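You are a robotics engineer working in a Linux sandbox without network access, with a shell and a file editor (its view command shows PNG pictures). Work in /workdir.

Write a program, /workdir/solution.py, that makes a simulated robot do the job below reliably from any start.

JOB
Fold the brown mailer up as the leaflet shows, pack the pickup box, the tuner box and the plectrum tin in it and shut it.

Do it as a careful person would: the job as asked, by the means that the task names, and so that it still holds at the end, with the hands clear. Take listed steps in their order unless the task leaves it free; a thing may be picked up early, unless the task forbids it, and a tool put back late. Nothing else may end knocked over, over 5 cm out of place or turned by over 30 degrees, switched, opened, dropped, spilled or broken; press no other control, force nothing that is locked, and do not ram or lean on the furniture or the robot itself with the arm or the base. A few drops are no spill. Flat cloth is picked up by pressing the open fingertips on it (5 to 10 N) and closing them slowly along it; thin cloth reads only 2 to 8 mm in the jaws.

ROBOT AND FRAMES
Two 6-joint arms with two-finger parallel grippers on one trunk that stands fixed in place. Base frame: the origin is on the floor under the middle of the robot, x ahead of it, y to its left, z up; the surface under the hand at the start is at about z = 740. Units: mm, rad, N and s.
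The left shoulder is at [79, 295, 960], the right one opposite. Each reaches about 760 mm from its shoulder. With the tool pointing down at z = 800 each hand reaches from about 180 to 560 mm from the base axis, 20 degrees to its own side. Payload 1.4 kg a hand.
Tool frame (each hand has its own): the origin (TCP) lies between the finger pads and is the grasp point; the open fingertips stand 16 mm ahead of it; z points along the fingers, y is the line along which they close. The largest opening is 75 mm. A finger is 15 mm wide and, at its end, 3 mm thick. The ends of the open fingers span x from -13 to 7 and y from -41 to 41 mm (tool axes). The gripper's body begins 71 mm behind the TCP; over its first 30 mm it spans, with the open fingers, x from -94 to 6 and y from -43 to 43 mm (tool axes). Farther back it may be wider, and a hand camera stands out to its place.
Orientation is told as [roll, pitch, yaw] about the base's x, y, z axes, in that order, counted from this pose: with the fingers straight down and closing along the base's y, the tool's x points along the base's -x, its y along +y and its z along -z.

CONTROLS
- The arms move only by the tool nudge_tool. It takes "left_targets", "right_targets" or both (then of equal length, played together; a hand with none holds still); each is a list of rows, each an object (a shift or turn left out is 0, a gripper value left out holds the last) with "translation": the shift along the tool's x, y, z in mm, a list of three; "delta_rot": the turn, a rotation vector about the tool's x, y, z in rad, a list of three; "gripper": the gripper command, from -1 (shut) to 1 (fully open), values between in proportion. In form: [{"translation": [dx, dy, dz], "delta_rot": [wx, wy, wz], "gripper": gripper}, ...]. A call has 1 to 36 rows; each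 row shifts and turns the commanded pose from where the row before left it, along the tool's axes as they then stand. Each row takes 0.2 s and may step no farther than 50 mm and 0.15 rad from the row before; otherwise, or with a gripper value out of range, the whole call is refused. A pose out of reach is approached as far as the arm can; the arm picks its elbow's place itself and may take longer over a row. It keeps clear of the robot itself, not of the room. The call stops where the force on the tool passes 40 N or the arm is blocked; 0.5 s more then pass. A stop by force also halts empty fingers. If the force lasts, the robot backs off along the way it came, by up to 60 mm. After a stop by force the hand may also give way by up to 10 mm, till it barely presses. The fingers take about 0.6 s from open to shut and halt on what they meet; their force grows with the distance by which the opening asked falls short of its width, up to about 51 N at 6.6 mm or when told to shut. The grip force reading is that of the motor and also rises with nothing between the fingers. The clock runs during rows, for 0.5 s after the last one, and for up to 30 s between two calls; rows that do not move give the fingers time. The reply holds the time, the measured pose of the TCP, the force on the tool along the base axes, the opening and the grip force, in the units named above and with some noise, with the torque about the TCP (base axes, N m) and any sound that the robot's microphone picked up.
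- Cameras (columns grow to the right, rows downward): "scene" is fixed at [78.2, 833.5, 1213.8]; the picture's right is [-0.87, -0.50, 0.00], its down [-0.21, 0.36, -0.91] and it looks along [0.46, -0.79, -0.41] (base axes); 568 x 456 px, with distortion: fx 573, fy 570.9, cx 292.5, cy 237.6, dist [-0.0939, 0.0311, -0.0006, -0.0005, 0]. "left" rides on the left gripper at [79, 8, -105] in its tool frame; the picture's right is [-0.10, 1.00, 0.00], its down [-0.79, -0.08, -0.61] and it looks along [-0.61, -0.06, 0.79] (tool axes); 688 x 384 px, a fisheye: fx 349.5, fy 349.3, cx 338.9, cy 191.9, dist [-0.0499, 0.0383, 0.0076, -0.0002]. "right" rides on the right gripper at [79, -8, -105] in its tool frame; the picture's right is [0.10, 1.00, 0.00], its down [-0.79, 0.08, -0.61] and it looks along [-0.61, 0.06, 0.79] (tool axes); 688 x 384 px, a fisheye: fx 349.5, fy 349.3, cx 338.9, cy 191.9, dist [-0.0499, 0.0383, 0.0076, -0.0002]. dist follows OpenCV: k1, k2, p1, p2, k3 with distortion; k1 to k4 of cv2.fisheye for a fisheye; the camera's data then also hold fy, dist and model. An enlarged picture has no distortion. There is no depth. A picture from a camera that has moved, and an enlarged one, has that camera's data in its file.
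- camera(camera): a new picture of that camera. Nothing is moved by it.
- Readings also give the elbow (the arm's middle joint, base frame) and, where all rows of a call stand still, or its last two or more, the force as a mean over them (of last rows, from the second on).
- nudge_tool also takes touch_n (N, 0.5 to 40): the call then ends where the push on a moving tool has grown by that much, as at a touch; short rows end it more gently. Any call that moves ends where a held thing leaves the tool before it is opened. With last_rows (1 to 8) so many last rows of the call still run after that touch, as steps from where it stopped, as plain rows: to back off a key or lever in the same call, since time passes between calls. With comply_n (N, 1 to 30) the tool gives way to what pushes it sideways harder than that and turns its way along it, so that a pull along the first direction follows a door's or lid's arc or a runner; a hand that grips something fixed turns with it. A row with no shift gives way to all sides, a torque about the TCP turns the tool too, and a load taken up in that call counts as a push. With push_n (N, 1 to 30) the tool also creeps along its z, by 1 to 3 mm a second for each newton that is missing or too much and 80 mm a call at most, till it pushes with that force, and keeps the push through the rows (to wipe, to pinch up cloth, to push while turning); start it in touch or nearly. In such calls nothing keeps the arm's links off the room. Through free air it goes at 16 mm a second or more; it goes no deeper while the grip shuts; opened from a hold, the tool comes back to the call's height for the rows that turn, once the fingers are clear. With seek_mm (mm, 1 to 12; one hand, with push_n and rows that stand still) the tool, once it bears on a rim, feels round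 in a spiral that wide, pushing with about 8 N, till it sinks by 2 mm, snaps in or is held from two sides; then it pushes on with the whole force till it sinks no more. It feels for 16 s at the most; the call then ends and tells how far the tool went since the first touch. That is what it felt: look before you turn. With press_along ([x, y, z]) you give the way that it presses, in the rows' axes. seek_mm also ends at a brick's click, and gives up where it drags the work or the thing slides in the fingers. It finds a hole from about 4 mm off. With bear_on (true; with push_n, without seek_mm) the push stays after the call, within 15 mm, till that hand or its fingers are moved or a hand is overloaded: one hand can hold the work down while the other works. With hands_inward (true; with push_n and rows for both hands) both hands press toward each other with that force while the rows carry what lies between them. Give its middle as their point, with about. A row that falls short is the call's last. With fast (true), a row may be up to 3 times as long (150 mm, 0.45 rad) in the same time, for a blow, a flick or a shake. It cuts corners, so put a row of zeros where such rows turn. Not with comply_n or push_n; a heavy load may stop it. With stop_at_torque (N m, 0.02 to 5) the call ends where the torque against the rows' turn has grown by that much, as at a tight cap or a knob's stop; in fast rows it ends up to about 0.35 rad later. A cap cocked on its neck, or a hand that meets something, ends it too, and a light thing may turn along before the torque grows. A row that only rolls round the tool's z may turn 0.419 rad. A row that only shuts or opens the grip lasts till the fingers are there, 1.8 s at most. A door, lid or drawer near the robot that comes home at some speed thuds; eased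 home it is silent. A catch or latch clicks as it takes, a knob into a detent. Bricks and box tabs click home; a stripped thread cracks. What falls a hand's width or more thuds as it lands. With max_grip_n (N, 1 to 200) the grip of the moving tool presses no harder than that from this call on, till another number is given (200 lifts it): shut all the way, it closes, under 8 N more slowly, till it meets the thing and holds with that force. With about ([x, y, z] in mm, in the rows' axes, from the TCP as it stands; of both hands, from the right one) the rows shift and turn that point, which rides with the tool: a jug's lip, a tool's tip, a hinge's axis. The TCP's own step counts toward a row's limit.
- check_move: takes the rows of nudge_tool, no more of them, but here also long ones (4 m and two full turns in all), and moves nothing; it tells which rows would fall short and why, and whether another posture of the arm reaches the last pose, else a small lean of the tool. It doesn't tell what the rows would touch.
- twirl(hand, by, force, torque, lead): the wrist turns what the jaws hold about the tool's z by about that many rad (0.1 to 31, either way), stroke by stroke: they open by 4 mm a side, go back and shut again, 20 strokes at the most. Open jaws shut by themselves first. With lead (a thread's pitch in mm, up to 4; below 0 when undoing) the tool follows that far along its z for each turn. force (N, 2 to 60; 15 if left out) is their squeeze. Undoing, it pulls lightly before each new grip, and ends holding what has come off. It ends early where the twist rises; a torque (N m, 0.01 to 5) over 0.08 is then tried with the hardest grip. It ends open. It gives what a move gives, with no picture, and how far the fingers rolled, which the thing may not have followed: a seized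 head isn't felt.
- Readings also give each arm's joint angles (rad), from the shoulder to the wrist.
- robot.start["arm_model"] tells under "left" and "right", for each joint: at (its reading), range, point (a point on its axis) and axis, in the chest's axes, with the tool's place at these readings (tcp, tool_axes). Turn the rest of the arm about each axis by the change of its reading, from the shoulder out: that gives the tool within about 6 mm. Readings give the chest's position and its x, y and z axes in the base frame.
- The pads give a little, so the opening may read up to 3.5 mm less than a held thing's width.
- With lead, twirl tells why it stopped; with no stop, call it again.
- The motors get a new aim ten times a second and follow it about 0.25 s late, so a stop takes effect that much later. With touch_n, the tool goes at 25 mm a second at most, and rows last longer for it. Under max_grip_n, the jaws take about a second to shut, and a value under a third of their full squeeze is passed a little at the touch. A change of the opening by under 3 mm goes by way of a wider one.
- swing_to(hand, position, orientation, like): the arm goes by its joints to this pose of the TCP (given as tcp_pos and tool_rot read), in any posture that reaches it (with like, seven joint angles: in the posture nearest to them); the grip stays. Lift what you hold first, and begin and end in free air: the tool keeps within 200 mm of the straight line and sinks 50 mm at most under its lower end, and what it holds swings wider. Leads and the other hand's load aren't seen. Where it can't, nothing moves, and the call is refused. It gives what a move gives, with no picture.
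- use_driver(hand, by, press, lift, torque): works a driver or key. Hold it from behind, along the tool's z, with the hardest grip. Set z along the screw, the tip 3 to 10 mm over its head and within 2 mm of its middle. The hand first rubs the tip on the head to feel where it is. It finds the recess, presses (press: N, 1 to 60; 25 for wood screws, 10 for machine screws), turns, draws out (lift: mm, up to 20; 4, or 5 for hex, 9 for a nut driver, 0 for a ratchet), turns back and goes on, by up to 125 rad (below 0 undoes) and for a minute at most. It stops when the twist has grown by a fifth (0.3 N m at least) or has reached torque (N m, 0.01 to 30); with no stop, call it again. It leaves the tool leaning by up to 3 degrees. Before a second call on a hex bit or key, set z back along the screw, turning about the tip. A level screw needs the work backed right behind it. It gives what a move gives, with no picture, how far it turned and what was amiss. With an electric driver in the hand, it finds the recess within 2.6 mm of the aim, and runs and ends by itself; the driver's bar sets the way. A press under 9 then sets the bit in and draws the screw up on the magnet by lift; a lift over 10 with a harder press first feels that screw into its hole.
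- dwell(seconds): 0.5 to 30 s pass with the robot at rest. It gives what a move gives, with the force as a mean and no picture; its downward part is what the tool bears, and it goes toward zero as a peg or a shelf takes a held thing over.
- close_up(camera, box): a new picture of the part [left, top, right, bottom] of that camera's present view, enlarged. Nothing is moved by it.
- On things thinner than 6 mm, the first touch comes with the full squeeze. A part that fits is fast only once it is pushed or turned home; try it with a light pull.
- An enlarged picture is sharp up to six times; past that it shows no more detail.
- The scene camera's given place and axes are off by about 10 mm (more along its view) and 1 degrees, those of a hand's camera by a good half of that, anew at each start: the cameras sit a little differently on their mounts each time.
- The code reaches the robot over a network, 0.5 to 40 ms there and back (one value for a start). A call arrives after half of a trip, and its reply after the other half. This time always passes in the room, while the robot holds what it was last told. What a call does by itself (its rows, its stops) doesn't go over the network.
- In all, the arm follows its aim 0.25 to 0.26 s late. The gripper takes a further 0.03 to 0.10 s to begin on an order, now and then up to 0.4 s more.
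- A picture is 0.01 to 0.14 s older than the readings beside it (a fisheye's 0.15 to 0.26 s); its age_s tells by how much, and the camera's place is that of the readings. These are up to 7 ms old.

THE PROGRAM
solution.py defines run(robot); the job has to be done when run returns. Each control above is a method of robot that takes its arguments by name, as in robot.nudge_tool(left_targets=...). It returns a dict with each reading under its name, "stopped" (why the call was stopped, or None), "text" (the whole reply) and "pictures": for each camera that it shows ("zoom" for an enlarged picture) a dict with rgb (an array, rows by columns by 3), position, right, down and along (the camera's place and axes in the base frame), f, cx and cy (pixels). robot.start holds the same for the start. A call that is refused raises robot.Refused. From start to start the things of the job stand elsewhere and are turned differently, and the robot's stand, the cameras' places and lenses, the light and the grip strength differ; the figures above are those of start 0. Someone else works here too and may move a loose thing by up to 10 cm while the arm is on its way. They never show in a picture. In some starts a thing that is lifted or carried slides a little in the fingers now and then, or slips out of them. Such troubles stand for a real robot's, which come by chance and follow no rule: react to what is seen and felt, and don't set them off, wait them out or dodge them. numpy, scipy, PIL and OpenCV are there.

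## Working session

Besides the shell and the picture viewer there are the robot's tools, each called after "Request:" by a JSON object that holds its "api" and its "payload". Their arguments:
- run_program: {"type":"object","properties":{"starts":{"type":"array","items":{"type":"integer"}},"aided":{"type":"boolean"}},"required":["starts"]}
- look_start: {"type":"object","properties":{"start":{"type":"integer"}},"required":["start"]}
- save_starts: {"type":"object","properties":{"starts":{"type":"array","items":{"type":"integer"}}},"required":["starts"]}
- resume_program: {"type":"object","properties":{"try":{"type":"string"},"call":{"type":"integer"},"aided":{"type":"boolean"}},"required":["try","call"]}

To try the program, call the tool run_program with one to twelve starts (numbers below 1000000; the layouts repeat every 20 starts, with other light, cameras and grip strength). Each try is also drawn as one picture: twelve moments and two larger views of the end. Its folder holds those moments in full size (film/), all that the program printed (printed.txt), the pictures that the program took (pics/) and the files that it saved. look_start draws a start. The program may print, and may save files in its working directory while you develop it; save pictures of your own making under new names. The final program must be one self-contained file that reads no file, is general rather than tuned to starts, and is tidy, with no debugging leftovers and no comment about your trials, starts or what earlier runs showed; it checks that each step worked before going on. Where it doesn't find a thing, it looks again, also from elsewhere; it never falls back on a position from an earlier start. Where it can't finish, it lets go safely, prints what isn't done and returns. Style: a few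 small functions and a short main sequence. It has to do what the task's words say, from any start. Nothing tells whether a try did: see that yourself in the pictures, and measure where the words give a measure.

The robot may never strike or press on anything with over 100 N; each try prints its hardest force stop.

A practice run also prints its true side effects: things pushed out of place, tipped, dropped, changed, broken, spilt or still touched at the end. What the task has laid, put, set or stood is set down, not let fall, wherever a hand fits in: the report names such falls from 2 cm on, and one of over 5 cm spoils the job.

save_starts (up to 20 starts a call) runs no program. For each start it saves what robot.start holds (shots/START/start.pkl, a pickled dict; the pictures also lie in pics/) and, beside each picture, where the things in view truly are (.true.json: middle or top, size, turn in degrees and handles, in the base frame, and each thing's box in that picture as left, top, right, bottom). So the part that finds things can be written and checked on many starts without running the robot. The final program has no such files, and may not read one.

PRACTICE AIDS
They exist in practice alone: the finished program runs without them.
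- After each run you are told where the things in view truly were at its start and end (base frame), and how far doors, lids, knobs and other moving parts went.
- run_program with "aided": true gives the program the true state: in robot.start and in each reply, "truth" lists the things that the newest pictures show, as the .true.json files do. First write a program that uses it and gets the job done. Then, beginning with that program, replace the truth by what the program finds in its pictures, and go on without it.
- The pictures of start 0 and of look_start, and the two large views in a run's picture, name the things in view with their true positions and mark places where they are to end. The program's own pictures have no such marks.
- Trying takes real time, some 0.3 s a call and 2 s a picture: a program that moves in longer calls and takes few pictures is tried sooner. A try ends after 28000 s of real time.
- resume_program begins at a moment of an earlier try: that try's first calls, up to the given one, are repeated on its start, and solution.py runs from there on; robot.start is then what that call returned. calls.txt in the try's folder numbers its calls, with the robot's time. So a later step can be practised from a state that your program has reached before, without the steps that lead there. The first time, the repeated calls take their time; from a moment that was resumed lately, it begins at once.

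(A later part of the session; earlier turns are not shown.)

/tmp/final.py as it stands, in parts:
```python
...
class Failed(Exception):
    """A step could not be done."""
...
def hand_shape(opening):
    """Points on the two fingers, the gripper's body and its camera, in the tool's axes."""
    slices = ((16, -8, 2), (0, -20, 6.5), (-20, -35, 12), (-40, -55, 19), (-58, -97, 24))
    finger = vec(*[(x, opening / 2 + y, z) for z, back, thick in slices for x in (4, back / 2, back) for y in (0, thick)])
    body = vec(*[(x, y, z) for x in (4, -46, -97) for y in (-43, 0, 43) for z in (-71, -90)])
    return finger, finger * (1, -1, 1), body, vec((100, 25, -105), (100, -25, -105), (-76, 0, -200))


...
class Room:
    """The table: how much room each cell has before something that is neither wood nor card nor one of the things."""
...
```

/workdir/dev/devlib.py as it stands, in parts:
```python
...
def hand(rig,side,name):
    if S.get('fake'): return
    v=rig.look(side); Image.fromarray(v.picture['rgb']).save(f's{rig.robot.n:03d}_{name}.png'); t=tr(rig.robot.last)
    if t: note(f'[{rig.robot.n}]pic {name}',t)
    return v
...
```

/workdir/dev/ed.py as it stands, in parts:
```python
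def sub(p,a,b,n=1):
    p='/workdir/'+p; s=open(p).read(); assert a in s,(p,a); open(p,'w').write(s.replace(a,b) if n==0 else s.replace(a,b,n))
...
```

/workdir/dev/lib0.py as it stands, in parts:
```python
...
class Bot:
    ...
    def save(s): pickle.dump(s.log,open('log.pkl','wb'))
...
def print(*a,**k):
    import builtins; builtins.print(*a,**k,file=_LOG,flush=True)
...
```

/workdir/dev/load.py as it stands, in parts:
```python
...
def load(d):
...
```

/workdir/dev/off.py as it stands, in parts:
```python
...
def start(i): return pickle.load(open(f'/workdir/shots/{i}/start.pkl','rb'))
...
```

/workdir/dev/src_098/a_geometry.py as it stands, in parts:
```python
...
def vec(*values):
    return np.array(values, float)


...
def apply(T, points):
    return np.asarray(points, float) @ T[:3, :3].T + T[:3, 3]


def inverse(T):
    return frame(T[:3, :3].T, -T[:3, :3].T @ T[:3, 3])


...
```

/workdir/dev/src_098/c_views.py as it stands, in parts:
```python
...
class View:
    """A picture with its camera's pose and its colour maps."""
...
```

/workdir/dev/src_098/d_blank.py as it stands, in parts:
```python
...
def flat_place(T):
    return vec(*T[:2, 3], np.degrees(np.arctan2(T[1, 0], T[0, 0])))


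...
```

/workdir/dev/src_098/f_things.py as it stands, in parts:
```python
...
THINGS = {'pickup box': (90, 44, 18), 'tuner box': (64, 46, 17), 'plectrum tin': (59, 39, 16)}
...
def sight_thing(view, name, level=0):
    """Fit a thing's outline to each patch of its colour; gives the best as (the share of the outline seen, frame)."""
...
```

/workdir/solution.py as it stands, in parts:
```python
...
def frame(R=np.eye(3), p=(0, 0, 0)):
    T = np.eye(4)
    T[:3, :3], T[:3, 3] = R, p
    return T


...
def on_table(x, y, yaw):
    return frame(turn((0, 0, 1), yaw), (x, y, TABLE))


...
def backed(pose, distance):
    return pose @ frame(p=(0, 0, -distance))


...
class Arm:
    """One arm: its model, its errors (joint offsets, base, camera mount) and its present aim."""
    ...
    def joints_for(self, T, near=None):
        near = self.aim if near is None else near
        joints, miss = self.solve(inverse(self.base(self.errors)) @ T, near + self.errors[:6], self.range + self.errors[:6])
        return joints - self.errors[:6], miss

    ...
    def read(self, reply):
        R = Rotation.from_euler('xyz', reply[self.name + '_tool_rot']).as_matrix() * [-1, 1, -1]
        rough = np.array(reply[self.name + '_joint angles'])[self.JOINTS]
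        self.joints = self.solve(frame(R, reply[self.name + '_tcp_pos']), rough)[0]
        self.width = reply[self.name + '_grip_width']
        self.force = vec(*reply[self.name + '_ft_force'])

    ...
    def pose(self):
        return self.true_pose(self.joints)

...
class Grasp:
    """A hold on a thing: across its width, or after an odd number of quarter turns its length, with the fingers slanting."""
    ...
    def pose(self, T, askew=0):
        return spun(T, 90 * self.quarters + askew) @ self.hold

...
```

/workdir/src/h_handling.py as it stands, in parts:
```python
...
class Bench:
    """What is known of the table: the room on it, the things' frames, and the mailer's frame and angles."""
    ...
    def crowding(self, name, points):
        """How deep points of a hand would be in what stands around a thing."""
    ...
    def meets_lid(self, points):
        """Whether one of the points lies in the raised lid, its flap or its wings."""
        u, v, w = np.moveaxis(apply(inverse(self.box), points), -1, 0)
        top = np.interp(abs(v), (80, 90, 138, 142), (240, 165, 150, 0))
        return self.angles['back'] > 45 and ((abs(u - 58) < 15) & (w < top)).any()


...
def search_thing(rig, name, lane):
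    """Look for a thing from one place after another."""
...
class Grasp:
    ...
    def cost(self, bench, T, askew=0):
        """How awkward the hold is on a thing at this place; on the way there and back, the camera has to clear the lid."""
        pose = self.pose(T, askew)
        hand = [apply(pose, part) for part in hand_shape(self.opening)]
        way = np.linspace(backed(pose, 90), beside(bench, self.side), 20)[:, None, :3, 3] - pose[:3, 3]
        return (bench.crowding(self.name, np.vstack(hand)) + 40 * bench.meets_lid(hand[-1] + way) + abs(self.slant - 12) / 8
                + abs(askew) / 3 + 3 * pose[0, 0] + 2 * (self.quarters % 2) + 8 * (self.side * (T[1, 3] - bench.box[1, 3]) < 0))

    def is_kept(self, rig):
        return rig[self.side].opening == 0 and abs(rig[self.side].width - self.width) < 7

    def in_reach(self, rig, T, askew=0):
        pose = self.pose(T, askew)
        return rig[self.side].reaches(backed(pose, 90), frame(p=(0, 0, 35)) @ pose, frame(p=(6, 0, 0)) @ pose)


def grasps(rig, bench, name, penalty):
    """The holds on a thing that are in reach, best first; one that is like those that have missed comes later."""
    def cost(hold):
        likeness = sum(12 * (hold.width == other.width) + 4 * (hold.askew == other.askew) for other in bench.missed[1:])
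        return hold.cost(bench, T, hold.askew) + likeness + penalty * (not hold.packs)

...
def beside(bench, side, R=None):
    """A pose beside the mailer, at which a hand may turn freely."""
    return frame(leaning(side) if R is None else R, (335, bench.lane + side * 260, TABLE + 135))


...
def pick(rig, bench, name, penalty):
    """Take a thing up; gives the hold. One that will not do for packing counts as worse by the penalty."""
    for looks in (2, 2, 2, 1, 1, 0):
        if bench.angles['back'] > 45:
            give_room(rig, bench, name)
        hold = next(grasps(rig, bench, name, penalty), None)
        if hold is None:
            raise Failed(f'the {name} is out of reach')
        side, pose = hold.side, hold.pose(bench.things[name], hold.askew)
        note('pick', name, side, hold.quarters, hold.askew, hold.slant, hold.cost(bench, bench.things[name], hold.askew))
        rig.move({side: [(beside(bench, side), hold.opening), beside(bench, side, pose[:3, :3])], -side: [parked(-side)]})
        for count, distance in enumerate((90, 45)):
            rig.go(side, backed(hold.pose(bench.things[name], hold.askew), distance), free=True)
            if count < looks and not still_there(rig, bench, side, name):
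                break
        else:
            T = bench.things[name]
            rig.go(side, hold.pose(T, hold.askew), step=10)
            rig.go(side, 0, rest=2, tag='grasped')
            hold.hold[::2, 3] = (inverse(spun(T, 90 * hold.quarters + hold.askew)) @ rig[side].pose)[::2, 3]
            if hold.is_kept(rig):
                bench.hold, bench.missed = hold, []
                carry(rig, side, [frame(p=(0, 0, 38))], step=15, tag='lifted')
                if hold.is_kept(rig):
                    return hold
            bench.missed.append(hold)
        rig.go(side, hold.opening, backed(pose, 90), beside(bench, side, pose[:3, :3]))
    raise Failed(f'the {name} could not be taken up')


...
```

```bash
cd /workdir && cp -r src dev/src_099 && cp solution.py dev/final_099.py; cat > /tmp/q.py <<'E'
exec(open('/workdir/dev/off.py').read())
B=pickle.load(open('/workdir/dev/benches.pkl','rb')); print(THINGS)
a=Arm(-1,start(7)); print(a.range)
T=on_table(673,-204,71)
for e in (np.zeros_like(B[7]['errors'][-1]),B[7]['errors'][-1],B[3]['errors'][-1]):
  a.errors=e; print(e[:6])
  for q,ask in ((3,0),(3,18),(3,-18),(0,0),(0,-18),(2,18)):
    out=[]
    for sl in (12,22,32,37,42,52,60):
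        g=Grasp('plectrum tin',-1,q,ask,sl); p=g.pose(T,ask); j=a.at; m=[]
        for P in (backed(p,90),frame(p=(0,0,35))@p,frame(p=(6,0,0))@p):
            j,miss=a.joints_for(P,j); m.append(round(miss))
        out.append(f'{sl}:{m}')
    print(q,ask,*out)
E
python3 /tmp/q.py; python3 - <<'E'
from PIL import Image, ImageDraw
import glob,json
fs=sorted(glob.glob('/workdir/runs/099_start712007/pics/*.png'))[-14:-6]
W,H=516,288
im=Image.new('RGB',(W*4,H*2))
for i,f in enumerate(fs):
    p=Image.open(f).resize((W,H)); ImageDraw.Draw(p).text((4,4),f.split('/')[-1],fill='yellow'); im.paste(p,(i%4*W,i//4*H)); print(f[-14:],json.load(open(f[:-3]+'json'))['position'])
im.save('/tmp/s.png')
E
sed -n '1,/^class Room/p' src/f_things.py
```

```text
{'pickup box': (90, 44, 18), 'tuner box': (64, 46, 17), 'plectrum tin': (59, 39, 16)}
[[-2.54 -1.49  0.45 -1.49  0.08 -2.01]
 [ 2.97  2.01  3.01  1.49  3.06  2.01]]
[0. 0. 0. 0. 0. 0.]
3 0 12:[39, 151, 156] 22:[15, 26, 28] 32:[0, 2, 3] 37:[0, 0, 0] 42:[0, 0, 0] 52:[0, 0, 0] 60:[0, 0, 0]
3 18 12:[37, 150, 156] 22:[8, 23, 25] 32:[0, 0, 0] 37:[0, 0, 0] 42:[0, 0, 0] 52:[0, 0, 0] 60:[0, 0, 0]
3 -18 12:[42, 152, 158] 22:[21, 135, 141] 32:[37, 104, 111] 37:[0, 7, 9] 42:[0, 0, 0] 52:[0, 0, 0] 60:[0, 0, 0]
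0 0 12:[46, 154, 160] 22:[135, 143, 149] 32:[117, 130, 136] 37:[16, 121, 128] 42:[15, 20, 22] 52:[66, 85, 97] 60:[2, 3, 7]
0 -18 12:[47, 49, 50] 22:[24, 32, 33] 32:[0, 100, 108] 37:[0, 58, 73] 42:[0, 0, 0] 52:[0, 0, 0] 60:[0, 0, 0]
2 18 12:[62, 55, 57] 22:[69, 59, 61] 32:[76, 64, 66] 37:[80, 67, 68] 42:[84, 69, 71] 52:[88, 159, 165] 60:[95, 154, 161]
[-0.    0.    0.01  0.08 -0.02 -0.01]
3 0 12:[138, 148, 154] 22:[11, 23, 24] 32:[0, 0, 0] 37:[0, 0, 0] 42:[0, 0, 0] 52:[0, 0, 0] 60:[0, 0, 0]
3 18 12:[136, 147, 153] 22:[47, 112, 118] 32:[0, 0, 0] 37:[0, 0, 0] 42:[0, 0, 0] 52:[0, 0, 0] 60:[0, 0, 0]
3 -18 12:[142, 150, 155] 22:[18, 130, 136] 32:[0, 9, 99] 37:[0, 33, 3] 42:[0, 0, 0] 52:[0, 0, 0] 60:[0, 0, 0]
0 0 12:[42, 151, 157] 22:[131, 139, 145] 32:[110, 123, 130] 37:[16, 20, 22] 42:[11, 15, 18] 52:[2, 64, 80] 60:[0, 0, 2]
0 -18 12:[44, 45, 46] 22:[16, 128, 134] 32:[0, 10, 11] 37:[0, 0, 1] 42:[0, 0, 0] 52:[0, 0, 0] 60:[0, 0, 0]
2 18 12:[59, 52, 53] 22:[66, 56, 58] 32:[74, 61, 63] 37:[72, 161, 167] 42:[77, 161, 167] 52:[85, 159, 165] 60:[92, 155, 161]
[-0.01  0.    0.01  0.04 -0.03  0.02]
3 0 12:[36, 152, 158] 22:[12, 24, 26] 32:[0, 0, 1] 37:[0, 0, 0] 42:[0, 0, 0] 52:[0, 0, 0] 60:[0, 0, 0]
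3 18 12:[35, 151, 157] 22:[4, 116, 123] 32:[0, 0, 0] 37:[0, 0, 0] 42:[0, 0, 0] 52:[0, 0, 0] 60:[0, 0, 0]
3 -18 12:[40, 154, 159] 22:[19, 134, 140] 32:[0, 97, 105] 37:[0, 51, 4] 42:[0, 0, 0] 52:[0, 0, 0] 60:[0, 0, 0]
0 0 12:[43, 155, 161] 22:[135, 143, 149] 32:[114, 127, 134] 37:[17, 22, 24] 42:[12, 17, 19] 52:[46, 72, 87] 60:[0, 0, 3]
0 -18 12:[45, 47, 48] 22:[17, 132, 139] 32:[0, 11, 13] 37:[0, 1, 47] 42:[0, 0, 0] 52:[0, 0, 0] 60:[0, 0, 0]
2 18 12:[61, 54, 55] 22:[68, 58, 59] 32:[75, 63, 64] 37:[79, 65, 67] 42:[83, 68, 70] 52:[87, 163, 169] 60:[93, 159, 166]
s/419_left.png [216.8, 243.3, 1002.5]
/427_right.png [339.4, -95.6, 962.6]
s/431_left.png [217.7, 244.4, 1002.5]
/433_right.png [215.4, -222.4, 1002.0]
/438_right.png [565.4, -348.6, 886.4]
/441_right.png [593.3, -328.7, 855.6]
s/452_left.png [218.9, 247.2, 1003.6]
/454_right.png [213.1, -220.3, 1005.7]


# ---------------------------------------------------------------- the things

THINGS = {'pickup box': (90, 44, 18), 'tuner box': (64, 46, 17), 'plectrum tin': (59, 39, 16)}


def coloured(view, name):
    """Where a picture surely shows a thing's colour (blue, yellow, red), and how far each pixel leans toward it."""
    w, r = view.tints()
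    sure, like = {'pickup box': ((w < -.75) & (r < -.34), -w / .6),
                  'tuner box': ((w - 2 * r > .35) & (w > .3), (w - 2 * r - .02) / .6),
                  'plectrum tin': ((r > .3) & (r > 1.2 * w + .1), (r - .5 * w - .02) / .28)}[name]
    return cv2.morphologyEx(sure.astype('u1'), cv2.MORPH_CLOSE, np.ones((9, 9))), np.clip(like, 0, 1).astype('f4')


def corners(size):
    return vec(*[(a / 2, b / 2, c) for a in (-1, 1) for b in (-1, 1) for c in (0, 1)]) * size


def sight_thing(view, name, level=0):
    """Fit a thing's outline to each patch of its colour; gives the best as (the share of the outline seen, frame)."""
    size, eye, top, best = THINGS[name], view.pose[:3, 3], TABLE + level + THINGS[name][2], (0, None)
    sure, like = coloured(view, name)

    def on_top(points):
        return eye + (points - eye) * ((top - eye[2]) / (points[:, 2:] - eye[2]))

    def outline(x):
        shape = on_top(apply(on_table(*x), corners(size)) + (0, 0, level))
        ring = cv2.convexHull(shape[:, :2].astype('f4'), clockwise=True)[:, 0]
        return spread(zip(ring, np.roll(ring, -1, 0)), 4, top)

    def search(middle):
        cells, found = np.arange(-120, 121, 2), []
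        plan = cv2.GaussianBlur(np.nan_to_num(view.sample(like, grid(cells + middle[0], cells + middle[1], top))).clip(0, .6), (0, 0), .8)
        for yaw in range(0, 180, 6):
            points, normals = outline((*middle, yaw))
            inner, outer = (np.clip(np.round((points[:, :2] - middle + normals[:, :2] * d) / 2).astype(int) + 42, 0, 84) for d in (-3, 3))
            score = sum(plan[i:i + 37, j:j + 37] - plan[k:k + 37, l:l + 37] for (i, j), (k, l) in zip(inner, outer)) / len(points)
            found.append((score.max(), *middle + 2 * vec(*np.unravel_index(score.argmax(), score.shape)) - 36, yaw))
        return max(found)[1:]

    for contour in cv2.findContours(sure, cv2.RETR_EXTERNAL, cv2.CHAIN_APPROX_SIMPLE)[0]:
        rays = view.rays(contour[:, 0])
        if cv2.contourArea(contour) < 150 or rays[:, 2].max() > -.15:
            continue
        middle, extent, _ = cv2.minAreaRect(on_top(eye + rays)[:, :2].astype('f4'))
        if not .5 < max(extent) / size[0] < 2.5:
            continue
        x = search(vec(*middle))
        for reach in (5, 4, 3):
            points, normals = outline(x)
            strips = points[:, None] + normals[:, None] * np.arange(-reach - 3, reach + 3.1, .5)[:, None]
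            shifts, good = peaks(-np.lib.stride_tricks.sliding_window_view(view.sample(like, strips), 13, 1) @ STEP_FILTER, .13)
            if good.sum() < 12:
                break
            moves = np.c_[normals[:, :2], np.radians(np.cross(points - (*x[:2], 0), normals)[:, 2])][good]
            fit = least_squares(lambda step: moves @ step - (shifts / 2 - reach)[good], np.zeros(3), loss='cauchy', ftol=1e-3)
            x = x + fit.x
        else:
            best = max(best, ((abs(fit.fun) < 2).sum() / len(points), on_table(*x) @ frame(p=(0, 0, level))), key=lambda b: b[0])
    return best


def outside(T, size, points):
    """How far points are from a thing, seen from above."""
    return np.linalg.norm(np.maximum(abs(apply(inverse(T), points)[..., :2]) - vec(*size[:2]) / 2, 0), axis=-1)


class Room:
```

View /tmp/s.png

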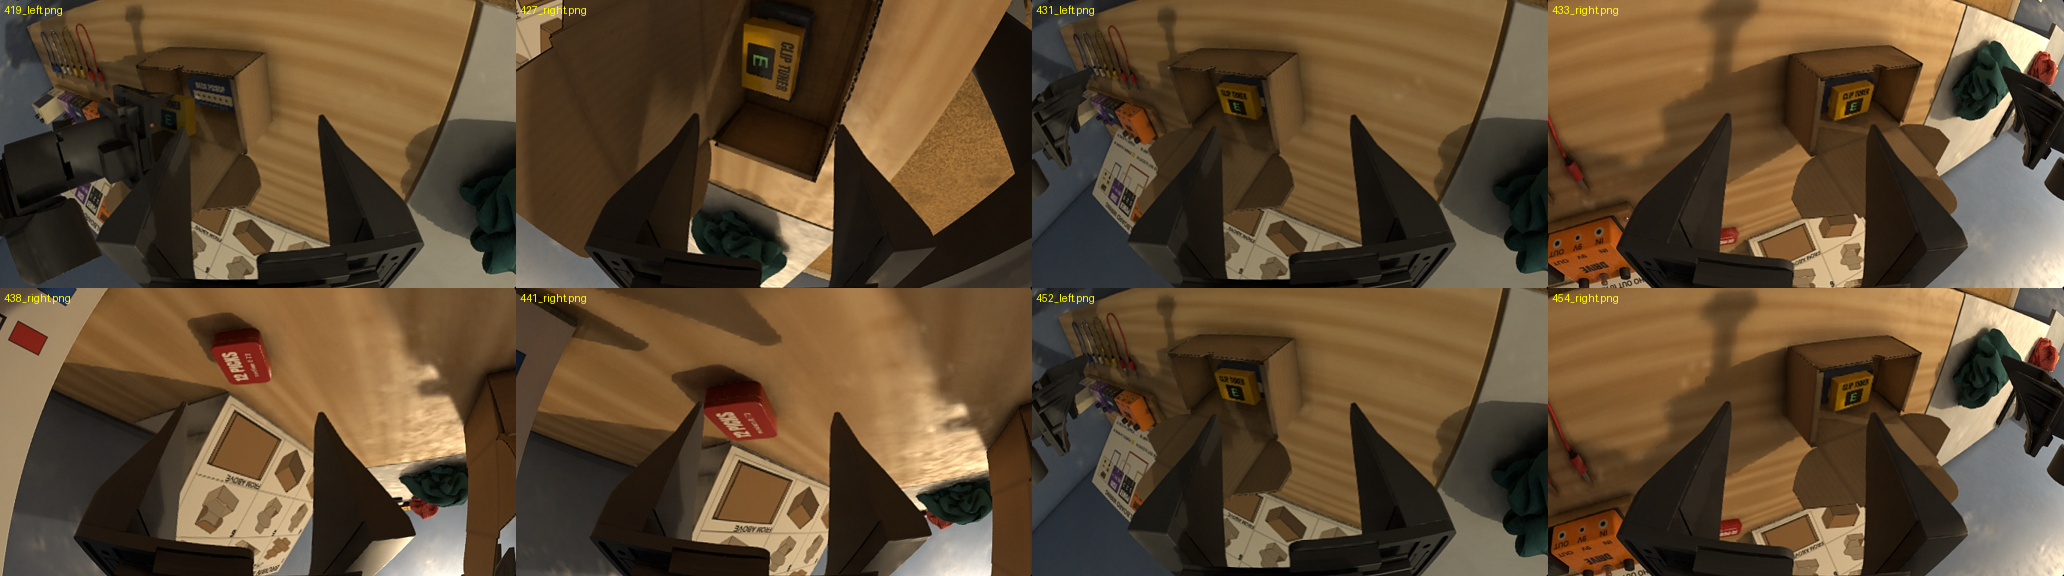

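```bash
cd /workdir && grep -n camera runs/099_start712007/calls.txt | tail -11 | tr '\n' ';'; sed -n '386,404p' runs/099_start712007/calls.txt | tr '\n' ';'; cat > /tmp/w.py <<'E'
exec(open('/workdir/dev/off.py').read())
import json,time
from PIL import Image
class Stub: pass
def view(n,side,op):
    d=json.load(open(f'/workdir/runs/099_start712007/pics/{n}.json')); d['rgb']=np.array(Image.open(f'/workdir/runs/099_start712007/pics/{n}.png'))[...,:3]
    v=View(d); a=Stub(); a.side=side; a.width=op; a.card=(0,0)
    M=frame(Rotation.from_matrix(np.array([[-.1*side,1,0],[-.79,-.08*side,-.61],[-.61,-.06*side,.79]]).T).as_matrix(),(79,8*side,-105))
    a.pose=v.pose@inverse(M); v.arm=a; v.hand,v.opening=a.pose,op
    return v
R=view('427_right',-1,75); card=(np.median(R.warmth[50:200,20:150]),np.median(R.redness[50:200,20:150]))
R=view('433_right',-1,75); card2=(np.median(R.warmth[200:250,350:400]),np.median(R.redness[200:250,350:400])); print(card,card2)
for c in (card,card2):
  for n in ('438_right','441_right'):
    v=view(n,-1,70); v.arm.card=c; s,T=sight_thing(v,'plectrum tin'); print(n,s,T is not None and flat_place(T),v.hand[:3,3],v.hand[:3,2])
a=Arm(-1,start(7)); a.errors=pickle.load(open('/workdir/dev/benches.pkl','rb'))[7]['errors'][-1]
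for x in (673,685,700,715):
  for yaw in (55,71,85,100):
    T=on_table(x,-204,yaw)
    print(x,yaw,[(q,k,sl) for q in range(4) for k in (0,-18,18) for sl in (32,42,52) if (q%2==0 or k==0) and Grasp('plectrum tin',-1,q,k,sl).in_reach({-1:a},T,k)])
for sl in (32,42,47,52): print(sl,apply(Grasp('plectrum tin',-1,0,0,sl).hold,vec((79,0,-105),(100,0,-105),(4,0,-71))).round())
E
python3 /tmp/w.py; sed -n '/def solve/,/def base/p' src/b_arms.py | head -30
```

```text
386:386 836.5 s camera;390:390 843.9 s camera;393:393 846.4 s camera;404:404 860.6 s camera;406:406 861.9 s camera;417:417 874.4 s camera;419:419 875.6 s camera;430:430 887.9 s camera;432:432 889.1 s camera;443:443 901.5 s camera;445:445 902.7 s camera;386 836.5 s camera;387 840.4 s nudge_tool;388 842.7 s nudge_tool;389 843.9 s dwell;390 843.9 s camera;391 845.1 s nudge_tool;392 846.4 s dwell;393 846.4 s camera;394 849.2 s nudge_tool;395 850.4 s nudge_tool;396 851.5 s nudge_tool;397 852.2 s nudge_tool;398 853.0 s nudge_tool;399 853.9 s nudge_tool;400 854.6 s nudge_tool;401 856.3 s nudge_tool;402 859.4 s nudge_tool;403 860.6 s dwell;404 860.6 s camera;(np.float32(0.7021918), np.float32(0.33895934)) (np.float32(0.70085907), np.float32(0.33576465))
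438_right 0.5272727272727272 [ 709.02 -178.77   79.46] [ 636.83 -245.67  846.01] [ 0.4   0.43 -0.81]
441_right 0 False [ 664.73 -225.81  815.08] [ 0.4   0.42 -0.81]
438_right 0.5272727272727272 [ 709.04 -178.75   79.52] [ 636.83 -245.67  846.01] [ 0.4   0.43 -0.81]
441_right 0 False [ 664.73 -225.81  815.08] [ 0.4   0.42 -0.81]
673 55 [(0, 0, 42), (0, 0, 52), (0, -18, 32), (0, -18, 42), (0, -18, 52), (3, 0, 42), (3, 0, 52)]
673 71 [(0, -18, 42), (0, -18, 52), (3, 0, 32), (3, 0, 42), (3, 0, 52)]
673 85 [(3, 0, 32), (3, 0, 42), (3, 0, 52)]
673 100 [(3, 0, 32), (3, 0, 42), (3, 0, 52)]
685 55 [(0, 0, 52), (0, -18, 42), (0, -18, 52), (3, 0, 42), (3, 0, 52)]
685 71 [(0, -18, 42), (0, -18, 52), (3, 0, 42), (3, 0, 52)]
685 85 [(3, 0, 42), (3, 0, 52)]
685 100 [(3, 0, 32), (3, 0, 42), (3, 0, 52)]
700 55 [(0, 0, 52), (0, -18, 42), (0, -18, 52), (3, 0, 52)]
700 71 [(0, -18, 52), (3, 0, 42), (3, 0, 52)]
700 85 [(3, 0, 42), (3, 0, 52)]
700 100 [(3, 0, 42), (3, 0, 52)]
715 55 [(0, -18, 52)]
715 71 [(3, 0, 52)]
715 85 [(3, 0, 42), (3, 0, 52)]
715 100 [(3, 0, 42), (3, 0, 52)]
32 [[-132.    0.   66.]
 [-150.    0.   55.]
 [ -51.    0.   77.]]
42 [[-139.    0.   43.]
 [-155.    0.   29.]
 [ -61.    0.   67.]]
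47 [[-141.    0.   30.]
 [-156.    0.   15.]
 [ -65.    0.   62.]]
52 [[-142.    0.   18.]
 [-155.    0.    2.]
 [ -69.    0.   56.]]
    def solve(self, T, joints, limits=(-np.inf, np.inf)):
        """The joint angles near the given ones for a reckoned pose, and the miss that is left."""
        for _ in range(40):
            now, points, axes = self.chain(joints)
            miss = np.r_[T[:3, 3] - now[:3, 3], 150 * rotvec(T[:3, :3] @ now[:3, :3].T)]
            J = np.vstack([np.cross(axes, now[:3, 3] - points).T, 150 * axes.T])
            wanted = joints + 1e-6 * np.sign(J.T @ miss)
            J *= np.clip(wanted, *limits) == wanted
            step = np.linalg.solve(J.T @ J + (4 + np.linalg.norm(miss) * 20) * np.eye(6), J.T @ miss)
            if abs(step).max() < 3e-5:
                break
            joints = np.clip(joints + step * min(1, .4 / abs(step).max()), *limits)
        return joints, np.linalg.norm(miss)

    def base(self, errors):
```

```bash
cd /workdir && dev/py - <<'E'
from ed import *
f='src/h_handling.py'
sub(f,'''            raise Failed(f'the {name} is out of reach')
''','''            bench.things[name] = search_thing(rig, name, bench.lane)
            continue
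''')
sub(f,'''    """Take a thing up; gives the hold. One that will not do for packing counts as worse by the penalty."""
''','''    """Take a thing up, looking for it anew if it seems out of reach; gives the hold.

    A hold that will not do for packing counts as worse by the penalty.
    """
''')
s=open(f).read(); a=s.index("        hand = [apply(pose, part)"); b=s.index("    def is_kept")
s=s[:a]+'''        hand = apply(pose, np.vstack(hand_shape(self.opening)))
        camera = [apply(end, (79, self.side * 8, -105)) for end in (backed(pose, 90), beside(bench, self.side, pose[:3, :3]))]
        return (bench.crowding(self.name, hand) + 40 * bench.meets_lid(np.linspace(*camera, 20)) + abs(self.slant - 12) / 8
                + abs(askew) / 3 + 3 * pose[0, 0] + 2 * (self.quarters % 2) + 8 * (self.side * (T[1, 3] - bench.box[1, 3]) < 0))

'''+s[b:]
open(f,'w').write(s)
sub(f,'"""Whether one of the points lies in the raised lid, its flap or its wings."""','''"""Whether a hand's camera at one of the points would touch the raised lid, its flap or its wings."""''')
sub(f,"(80, 90, 138, 142), (240, 165, 150, 0)","(92, 100, 150, 155), (250, 172, 158, 0)")
sub(f,"abs(u - 58) < 15","abs(u - 58) < 25")
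E
cat > /tmp/q.py <<'E'
exec(open('/workdir/dev/off.py').read())
import itertools
B=pickle.load(open('/workdir/dev/benches.pkl','rb')); name='plectrum tin'; C=B[7]
b=Bench.__new__(Bench); b.missed=[]; b.room=Room.__new__(Room); b.room.room=C['room']; b.lane=20; b.angles={'back':88}
rig={s:Arm(s,start(7)) for s in (1,-1)}
for s in rig: rig[s].errors=C['errors'][s]
for y in (20,7,-2):
  for T in (on_table(673,-204,71),on_table(690,-195,66)):
    b.box=on_table(390,y,1); b.things={name:T}
    print(y,[(h.quarters,h.askew,h.slant,round(h.cost(b,T,h.askew))) for h in itertools.islice(grasps(rig,b,name,20),2)])
E
python3 /tmp/q.py & dev/mk.sh e28; (seq 0 19 | PICK=1 OMP_NUM_THREADS=1 xargs -P 2 -n 1 python3 dev/dry.py | sort -n > /tmp/new4.txt); wait; for f in new3 new4; do sed -E 's/; (the|shutting)[^;]*//g; s/ t [0-9]+ calls [0-9]+//' /tmp/$f.txt > /tmp/$f.s; done; wc -l /tmp/new4.s; paste -d'\n' /tmp/new3.s /tmp/new4.s | uniq -u | cut -c1-260; python3 dev/final.py; diff dev/final_099.py solution.py
```

```text
20 [(3, 0, 32, 2), (3, 0, 42, 4)]
20 [(0, -18, 42, 8), (3, 0, 42, 44)]
7 [(3, 0, 32, 2), (3, 0, 42, 4)]
7 [(0, -18, 42, 8), (3, 0, 42, 44)]
-2 [(3, 0, 32, 2), (0, -18, 42, 8)]
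-2 [(0, -18, 42, 8), (3, 0, 42, 44)]
20 /tmp/new4.s
1750 lines; longest 153 ; >130: 19
1322c1322
<         """Whether one of the points lies in the raised lid, its flap or its wings."""
---
>         """Whether a hand's camera at one of the points would touch the raised lid, its flap or its wings."""
1324,1325c1324,1325
<         top = np.interp(abs(v), (80, 90, 138, 142), (240, 165, 150, 0))
<         return self.angles['back'] > 45 and ((abs(u - 58) < 15) & (w < top)).any()
---
>         top = np.interp(abs(v), (92, 100, 150, 155), (250, 172, 158, 0))
>         return self.angles['back'] > 45 and ((abs(u - 58) < 25) & (w < top)).any()
1392,1394c1392,1394
<         hand = [apply(pose, part) for part in hand_shape(self.opening)]
<         way = np.linspace(backed(pose, 90), beside(bench, self.side), 20)[:, None, :3, 3] - pose[:3, 3]
<         return (bench.crowding(self.name, np.vstack(hand)) + 40 * bench.meets_lid(hand[-1] + way) + abs(self.slant - 12) / 8
---
>         hand = apply(pose, np.vstack(hand_shape(self.opening)))
>         camera = [apply(end, (79, self.side * 8, -105)) for end in (backed(pose, 90), beside(bench, self.side, pose[:3, :3]))]
>         return (bench.crowding(self.name, hand) + 40 * bench.meets_lid(np.linspace(*camera, 20)) + abs(self.slant - 12) / 8
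1482c1482,1485
<     """Take a thing up; gives the hold. One that will not do for packing counts as worse by the penalty."""
---
>     """Take a thing up, looking for it anew if it seems out of reach; gives the hold.
> 
>     A hold that will not do for packing counts as worse by the penalty.
>     """
1488c1491,1492
<             raise Failed(f'the {name} is out of reach')
---
>             bench.things[name] = search_thing(rig, name, bench.lane)
>             continue
```

Request:
{"api": "run_program", "payload": {"starts": [801007,812003,823009,834012,845007,856015,867017,878019,889006,890018,901002,912007], "aided": false}}

```text
start 801007: the program ran to its end; ended at 1098 s after 520 calls; force stops 0; side effects: none; picture: runs/100_start801007/film.png
truly, at the start (base frame, mm): brown mailer middle [371.0, -60.0, 741.0], turned -84.0 degrees; pickup box middle [613.0, 226.0, 749.0], turned -120.0 degrees; brown mailer inside top [374.0, -60.0, 743.0], turned -84.0 degrees; tuner box middle [579.0, -242.0, 748.0], turned -23.0 degrees; plectrum tin middle [673.0, -204.0, 748.0], turned -109.0 degrees; yellow power lead middle [334.0, -525.0, 743.0]; brown mailer left wall top middle [355.0, 99.0, 741.0], turned to -0.0 degrees (shut 90.0, open 0.0); brown mailer left inner wall middle [352.0, 135.0, 741.0], turned to -0.0 degrees (shut 90.0, open 0.0); brown mailer left outer wall middle [359.0, 62.0, 741.0], turned to -0.0 degrees (shut 90.0, open 0.0); brown mailer left front ear middle [276.0, 39.0, 741.0], turned to -0.0 degrees (shut 90.0, open 0.0); yellow plug middle [423.0, -555.0, 745.0], turned -90.0 degrees; yellow plug middle [423.0, -495.0, 745.0], turned -90.0 degrees; white plug middle [423.0, -616.0, 745.0], turned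 -90.0 degrees; brown mailer left back ear middle [444.0, 55.0, 741.0], turned to 0.0 degrees (shut 90.0, open 0.0); red patch lead middle [334.0, -405.0, 743.0]; red plug middle [433.0, -435.0, 747.0], turned -90.0 degrees
truly, at the end (base frame, mm): brown mailer right wall top middle [396.0, -80.0, 810.0], turned to 89.4 degrees (shut 90.0, open 0.0); brown mailer left wall top middle [397.0, 90.0, 809.0], turned to 94.0 degrees (shut 90.0, open 0.0); brown mailer right outer wall middle [396.0, -84.0, 776.0], turned to 89.6 degrees (shut 90.0, open 0.0); brown mailer left outer wall middle [398.0, 93.0, 776.0], turned to 89.6 degrees (shut 90.0, open 0.0); brown mailer right inner wall middle [396.0, -77.0, 776.0], turned to 90.0 degrees (shut 90.0, open 0.0); brown mailer right lid wing middle [398.0, -66.0, 783.0], turned to 103.2 degrees (shut 90.0, open 0.0); brown mailer left inner wall middle [397.0, 86.0, 776.0], turned to 85.3 degrees (shut 90.0, open 0.0); brown mailer left lid wing middle [399.0, 76.0, 783.0], turned to 103.2 degrees (shut 90.0, open 0.0); brown mailer lid middle [397.0, 5.0, 807.0], turned to 91.5 degrees (shut 90.0, open 0.0); brown mailer front wall middle [344.0, 5.0, 775.0], turned to 88.0 degrees (shut 90.0, open 0.0); brown mailer tuck flap middle [348.0, 5.0, 774.0], turned to 88.1 degrees (shut 90.0, open 0.0); red plug middle [433.0, -375.0, 747.0], turned -90.0 degrees; red patch lead middle [334.0, -405.0, 743.0]; red plug middle [433.0, -435.0, 747.0], turned -90.0 degrees; teal t-shirt middle [421.0, 501.0, 784.0]; yellow plug middle [423.0, -495.0, 745.0], turned -90.0 degrees
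truly, parts that move: brown mailer left wall top turns from 90 (shut) to 0 (open) degrees: -0 at the start, -0.1 to 96.7 on the way, 94 at the end; brown mailer left inner wall turns from 90 (shut) to 0 (open) degrees: -0 at the start, -0.1 to 109.7 on the way, 85.3 at the end; brown mailer left outer wall turns from 90 (shut) to 0 (open) degrees: -0 at the start, -0 to 90.4 on the way, 89.6 at the end; brown mailer left front ear turns from 90 (shut) to 0 (open) degrees: -0 at the start, -0.5 to 159.9 on the way, 89.7 at the end; brown mailer left back ear turns from 90 (shut) to 0 (open) degrees: 0 at the start, -40.2 to 139.9 on the way, 89.5 at the end; brown mailer right inner wall turns from 90 (shut) to 0 (open) degrees: -0 at the start, -0 to 138.2 on the way, 90 at the end; brown mailer right wall top turns from 90 (shut) to 0 (open) degrees: -0 at the start, -0 to 92.4 on the way, 89.4 at the end; brown mailer right front ear turns from 90 (shut) to 0 (open) degrees: -0 at the start, -0.5 to 160.6 on the way, 89.4 at the end
The mailer is folded, packed and shut.

start 812003: the program ran to its end; ended at 1111 s after 548 calls; force stops 0; side effects: none; picture: runs/100_start812003/film.png
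truly, at the start (base frame, mm): brown mailer middle [311.0, 18.0, 741.0], turned -112.0 degrees; pickup box middle [516.0, 202.0, 749.0], turned -166.0 degrees; brown mailer inside top [314.0, 17.0, 743.0], turned -112.0 degrees; tuner box middle [367.0, -304.0, 748.0], turned 29.0 degrees; plectrum tin middle [393.0, -217.0, 748.0], turned 9.0 degrees; brown mailer right back ear middle [348.0, -113.0, 741.0], turned to 0.0 degrees (shut 90.0, open 0.0); brown mailer right inner wall middle [237.0, -163.0, 741.0], turned to -0.0 degrees (shut 90.0, open 0.0); brown mailer right wall top middle [250.0, -130.0, 741.0], turned to -0.0 degrees (shut 90.0, open 0.0); brown mailer right lid wing middle [429.0, -140.0, 741.0], turned to 0.0 degrees (shut 90.0, open 0.0); brown mailer right outer wall middle [265.0, -95.0, 741.0], turned to -0.0 degrees (shut 90.0, open 0.0); red plug middle [383.0, -375.0, 747.0], turned -90.0 degrees; brown mailer front wall middle [232.0, 50.0, 741.0], turned to 0.0 degrees (shut 90.0, open 0.0); brown mailer left front ear middle [273.0, 150.0, 741.0], turned to -0.0 degrees (shut 90.0, open 0.0); red patch lead middle [284.0, -405.0, 743.0]; brown mailer left outer wall middle [357.0, 132.0, 741.0], turned to -0.0 degrees (shut 90.0, open 0.0); brown mailer back wall middle [390.0, -14.0, 741.0], turned to -0.0 degrees (shut 90.0, open 0.0)
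truly, at the end (base frame, mm): brown mailer right wall top middle [385.0, -60.0, 810.0], turned to 88.7 degrees (shut 90.0, open 0.0); brown mailer left wall top middle [392.0, 110.0, 809.0], turned to 94.3 degrees (shut 90.0, open 0.0); brown mailer right outer wall middle [384.0, -63.0, 776.0], turned to 89.6 degrees (shut 90.0, open 0.0); brown mailer right inner wall middle [385.0, -56.0, 777.0], turned to 90.6 degrees (shut 90.0, open 0.0); brown mailer right lid wing middle [387.0, -46.0, 783.0], turned to 103.2 degrees (shut 90.0, open 0.0); brown mailer left outer wall middle [392.0, 114.0, 776.0], turned to 89.6 degrees (shut 90.0, open 0.0); brown mailer left inner wall middle [392.0, 106.0, 776.0], turned to 85.1 degrees (shut 90.0, open 0.0); brown mailer left lid wing middle [393.0, 96.0, 783.0], turned to 103.2 degrees (shut 90.0, open 0.0); brown mailer lid middle [388.0, 25.0, 807.0], turned to 91.5 degrees (shut 90.0, open 0.0); brown mailer front wall middle [336.0, 27.0, 775.0], turned to 89.2 degrees (shut 90.0, open 0.0); red plug middle [383.0, -375.0, 747.0], turned -90.0 degrees; red patch lead middle [284.0, -405.0, 743.0]; teal t-shirt middle [371.0, 501.0, 784.0]; red plug middle [383.0, -435.0, 747.0], turned -90.0 degrees; yellow plug middle [373.0, -495.0, 745.0], turned -90.0 degrees; yellow power lead middle [285.0, -525.0, 743.0]
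truly, parts that move: brown mailer right back ear turns from 90 (shut) to 0 (open) degrees: 0 at the start, -27.9 to 145.6 on the way, 89.5 at the end; brown mailer right inner wall turns from 90 (shut) to 0 (open) degrees: -0 at the start, -0.1 to 136.7 on the way, 90.6 at the end; brown mailer right wall top turns from 90 (shut) to 0 (open) degrees: -0 at the start, -1.7 to 90.6 on the way, 88.7 at the end; brown mailer right lid wing turns from 90 (shut) to 0 (open) degrees: 0 at the start, 0 to 172 on the way, 103.2 at the end; brown mailer right outer wall turns from 90 (shut) to 0 (open) degrees: -0 at the start, -0 to 90.4 on the way, 89.6 at the end; brown mailer front wall turns from 90 (shut) to 0 (open) degrees: 0 at the start, 0 to 136 on the way, 89.2 at the end; brown mailer left front ear turns from 90 (shut) to 0 (open) degrees: -0 at the start, -2.9 to 155.9 on the way, 89.5 at the end; brown mailer left outer wall turns from 90 (shut) to 0 (open) degrees: -0 at the start, -0 to 90.4 on the way, 89.6 at the end
The mailer is folded, packed and shut.

start 823009: the program ran to its end; ended at 1147 s after 568 calls; force stops 0; side effects: none; picture: runs/100_start823009/film.png
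truly, at the start (base frame, mm): brown mailer middle [267.0, 1.0, 741.0], turned -107.0 degrees; pickup box middle [424.0, 263.0, 749.0], turned 32.0 degrees; brown mailer inside top [271.0, 0.0, 743.0], turned -107.0 degrees; tuner box middle [600.0, -200.0, 748.0], turned 57.0 degrees; plectrum tin middle [346.0, -235.0, 748.0], turned 17.0 degrees; brown mailer left inner wall middle [324.0, 188.0, 741.0], turned to -0.0 degrees (shut 90.0, open 0.0); brown mailer left wall top middle [314.0, 154.0, 741.0], turned to -0.0 degrees (shut 90.0, open 0.0); brown mailer left outer wall middle [303.0, 118.0, 741.0], turned to -0.0 degrees (shut 90.0, open 0.0); brown mailer left back ear middle [379.0, 79.0, 741.0], turned to 0.0 degrees (shut 90.0, open 0.0); brown mailer right back ear middle [316.0, -127.0, 741.0], turned to 0.0 degrees (shut 90.0, open 0.0); brown mailer right wall top middle [221.0, -152.0, 741.0], turned to -0.0 degrees (shut 90.0, open 0.0); brown mailer right outer wall middle [231.0, -117.0, 741.0], turned to -0.0 degrees (shut 90.0, open 0.0); brown mailer right inner wall middle [210.0, -187.0, 741.0], turned to -0.0 degrees (shut 90.0, open 0.0); brown mailer left front ear middle [218.0, 128.0, 741.0], turned to -0.0 degrees (shut 90.0, open 0.0); brown mailer left lid wing middle [458.0, 49.0, 741.0], turned to 0.0 degrees (shut 90.0, open 0.0); brown mailer right lid wing middle [399.0, -146.0, 741.0], turned to 0.0 degrees (shut 90.0, open 0.0)
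truly, at the end (base frame, mm): brown mailer middle [390.0, 59.0, 741.0], turned -90.0 degrees; brown mailer left wall top middle [389.0, 144.0, 809.0], turned to 92.8 degrees (shut 90.0, open 0.0); brown mailer right wall top middle [391.0, -27.0, 809.0], turned to 90.6 degrees (shut 90.0, open 0.0); brown mailer left outer wall middle [389.0, 147.0, 776.0], turned to 89.6 degrees (shut 90.0, open 0.0); brown mailer right outer wall middle [391.0, -30.0, 776.0], turned to 89.6 degrees (shut 90.0, open 0.0); brown mailer left inner wall middle [389.0, 140.0, 776.0], turned to 86.5 degrees (shut 90.0, open 0.0); brown mailer right inner wall middle [391.0, -23.0, 776.0], turned to 88.8 degrees (shut 90.0, open 0.0); brown mailer left lid wing middle [391.0, 130.0, 783.0], turned to 103.2 degrees (shut 90.0, open 0.0); brown mailer right lid wing middle [393.0, -13.0, 783.0], turned to 103.2 degrees (shut 90.0, open 0.0); brown mailer lid middle [390.0, 59.0, 807.0], turned to 91.5 degrees (shut 90.0, open 0.0); brown mailer front wall middle [338.0, 58.0, 775.0], turned to 89.2 degrees (shut 90.0, open 0.0); red plug middle [333.0, -325.0, 747.0], turned -90.0 degrees; red patch lead middle [234.0, -355.0, 743.0]; red plug middle [333.0, -385.0, 747.0], turned -90.0 degrees; teal t-shirt middle [321.0, 551.0, 784.0]; yellow plug middle [323.0, -445.0, 745.0], turned -90.0 degrees
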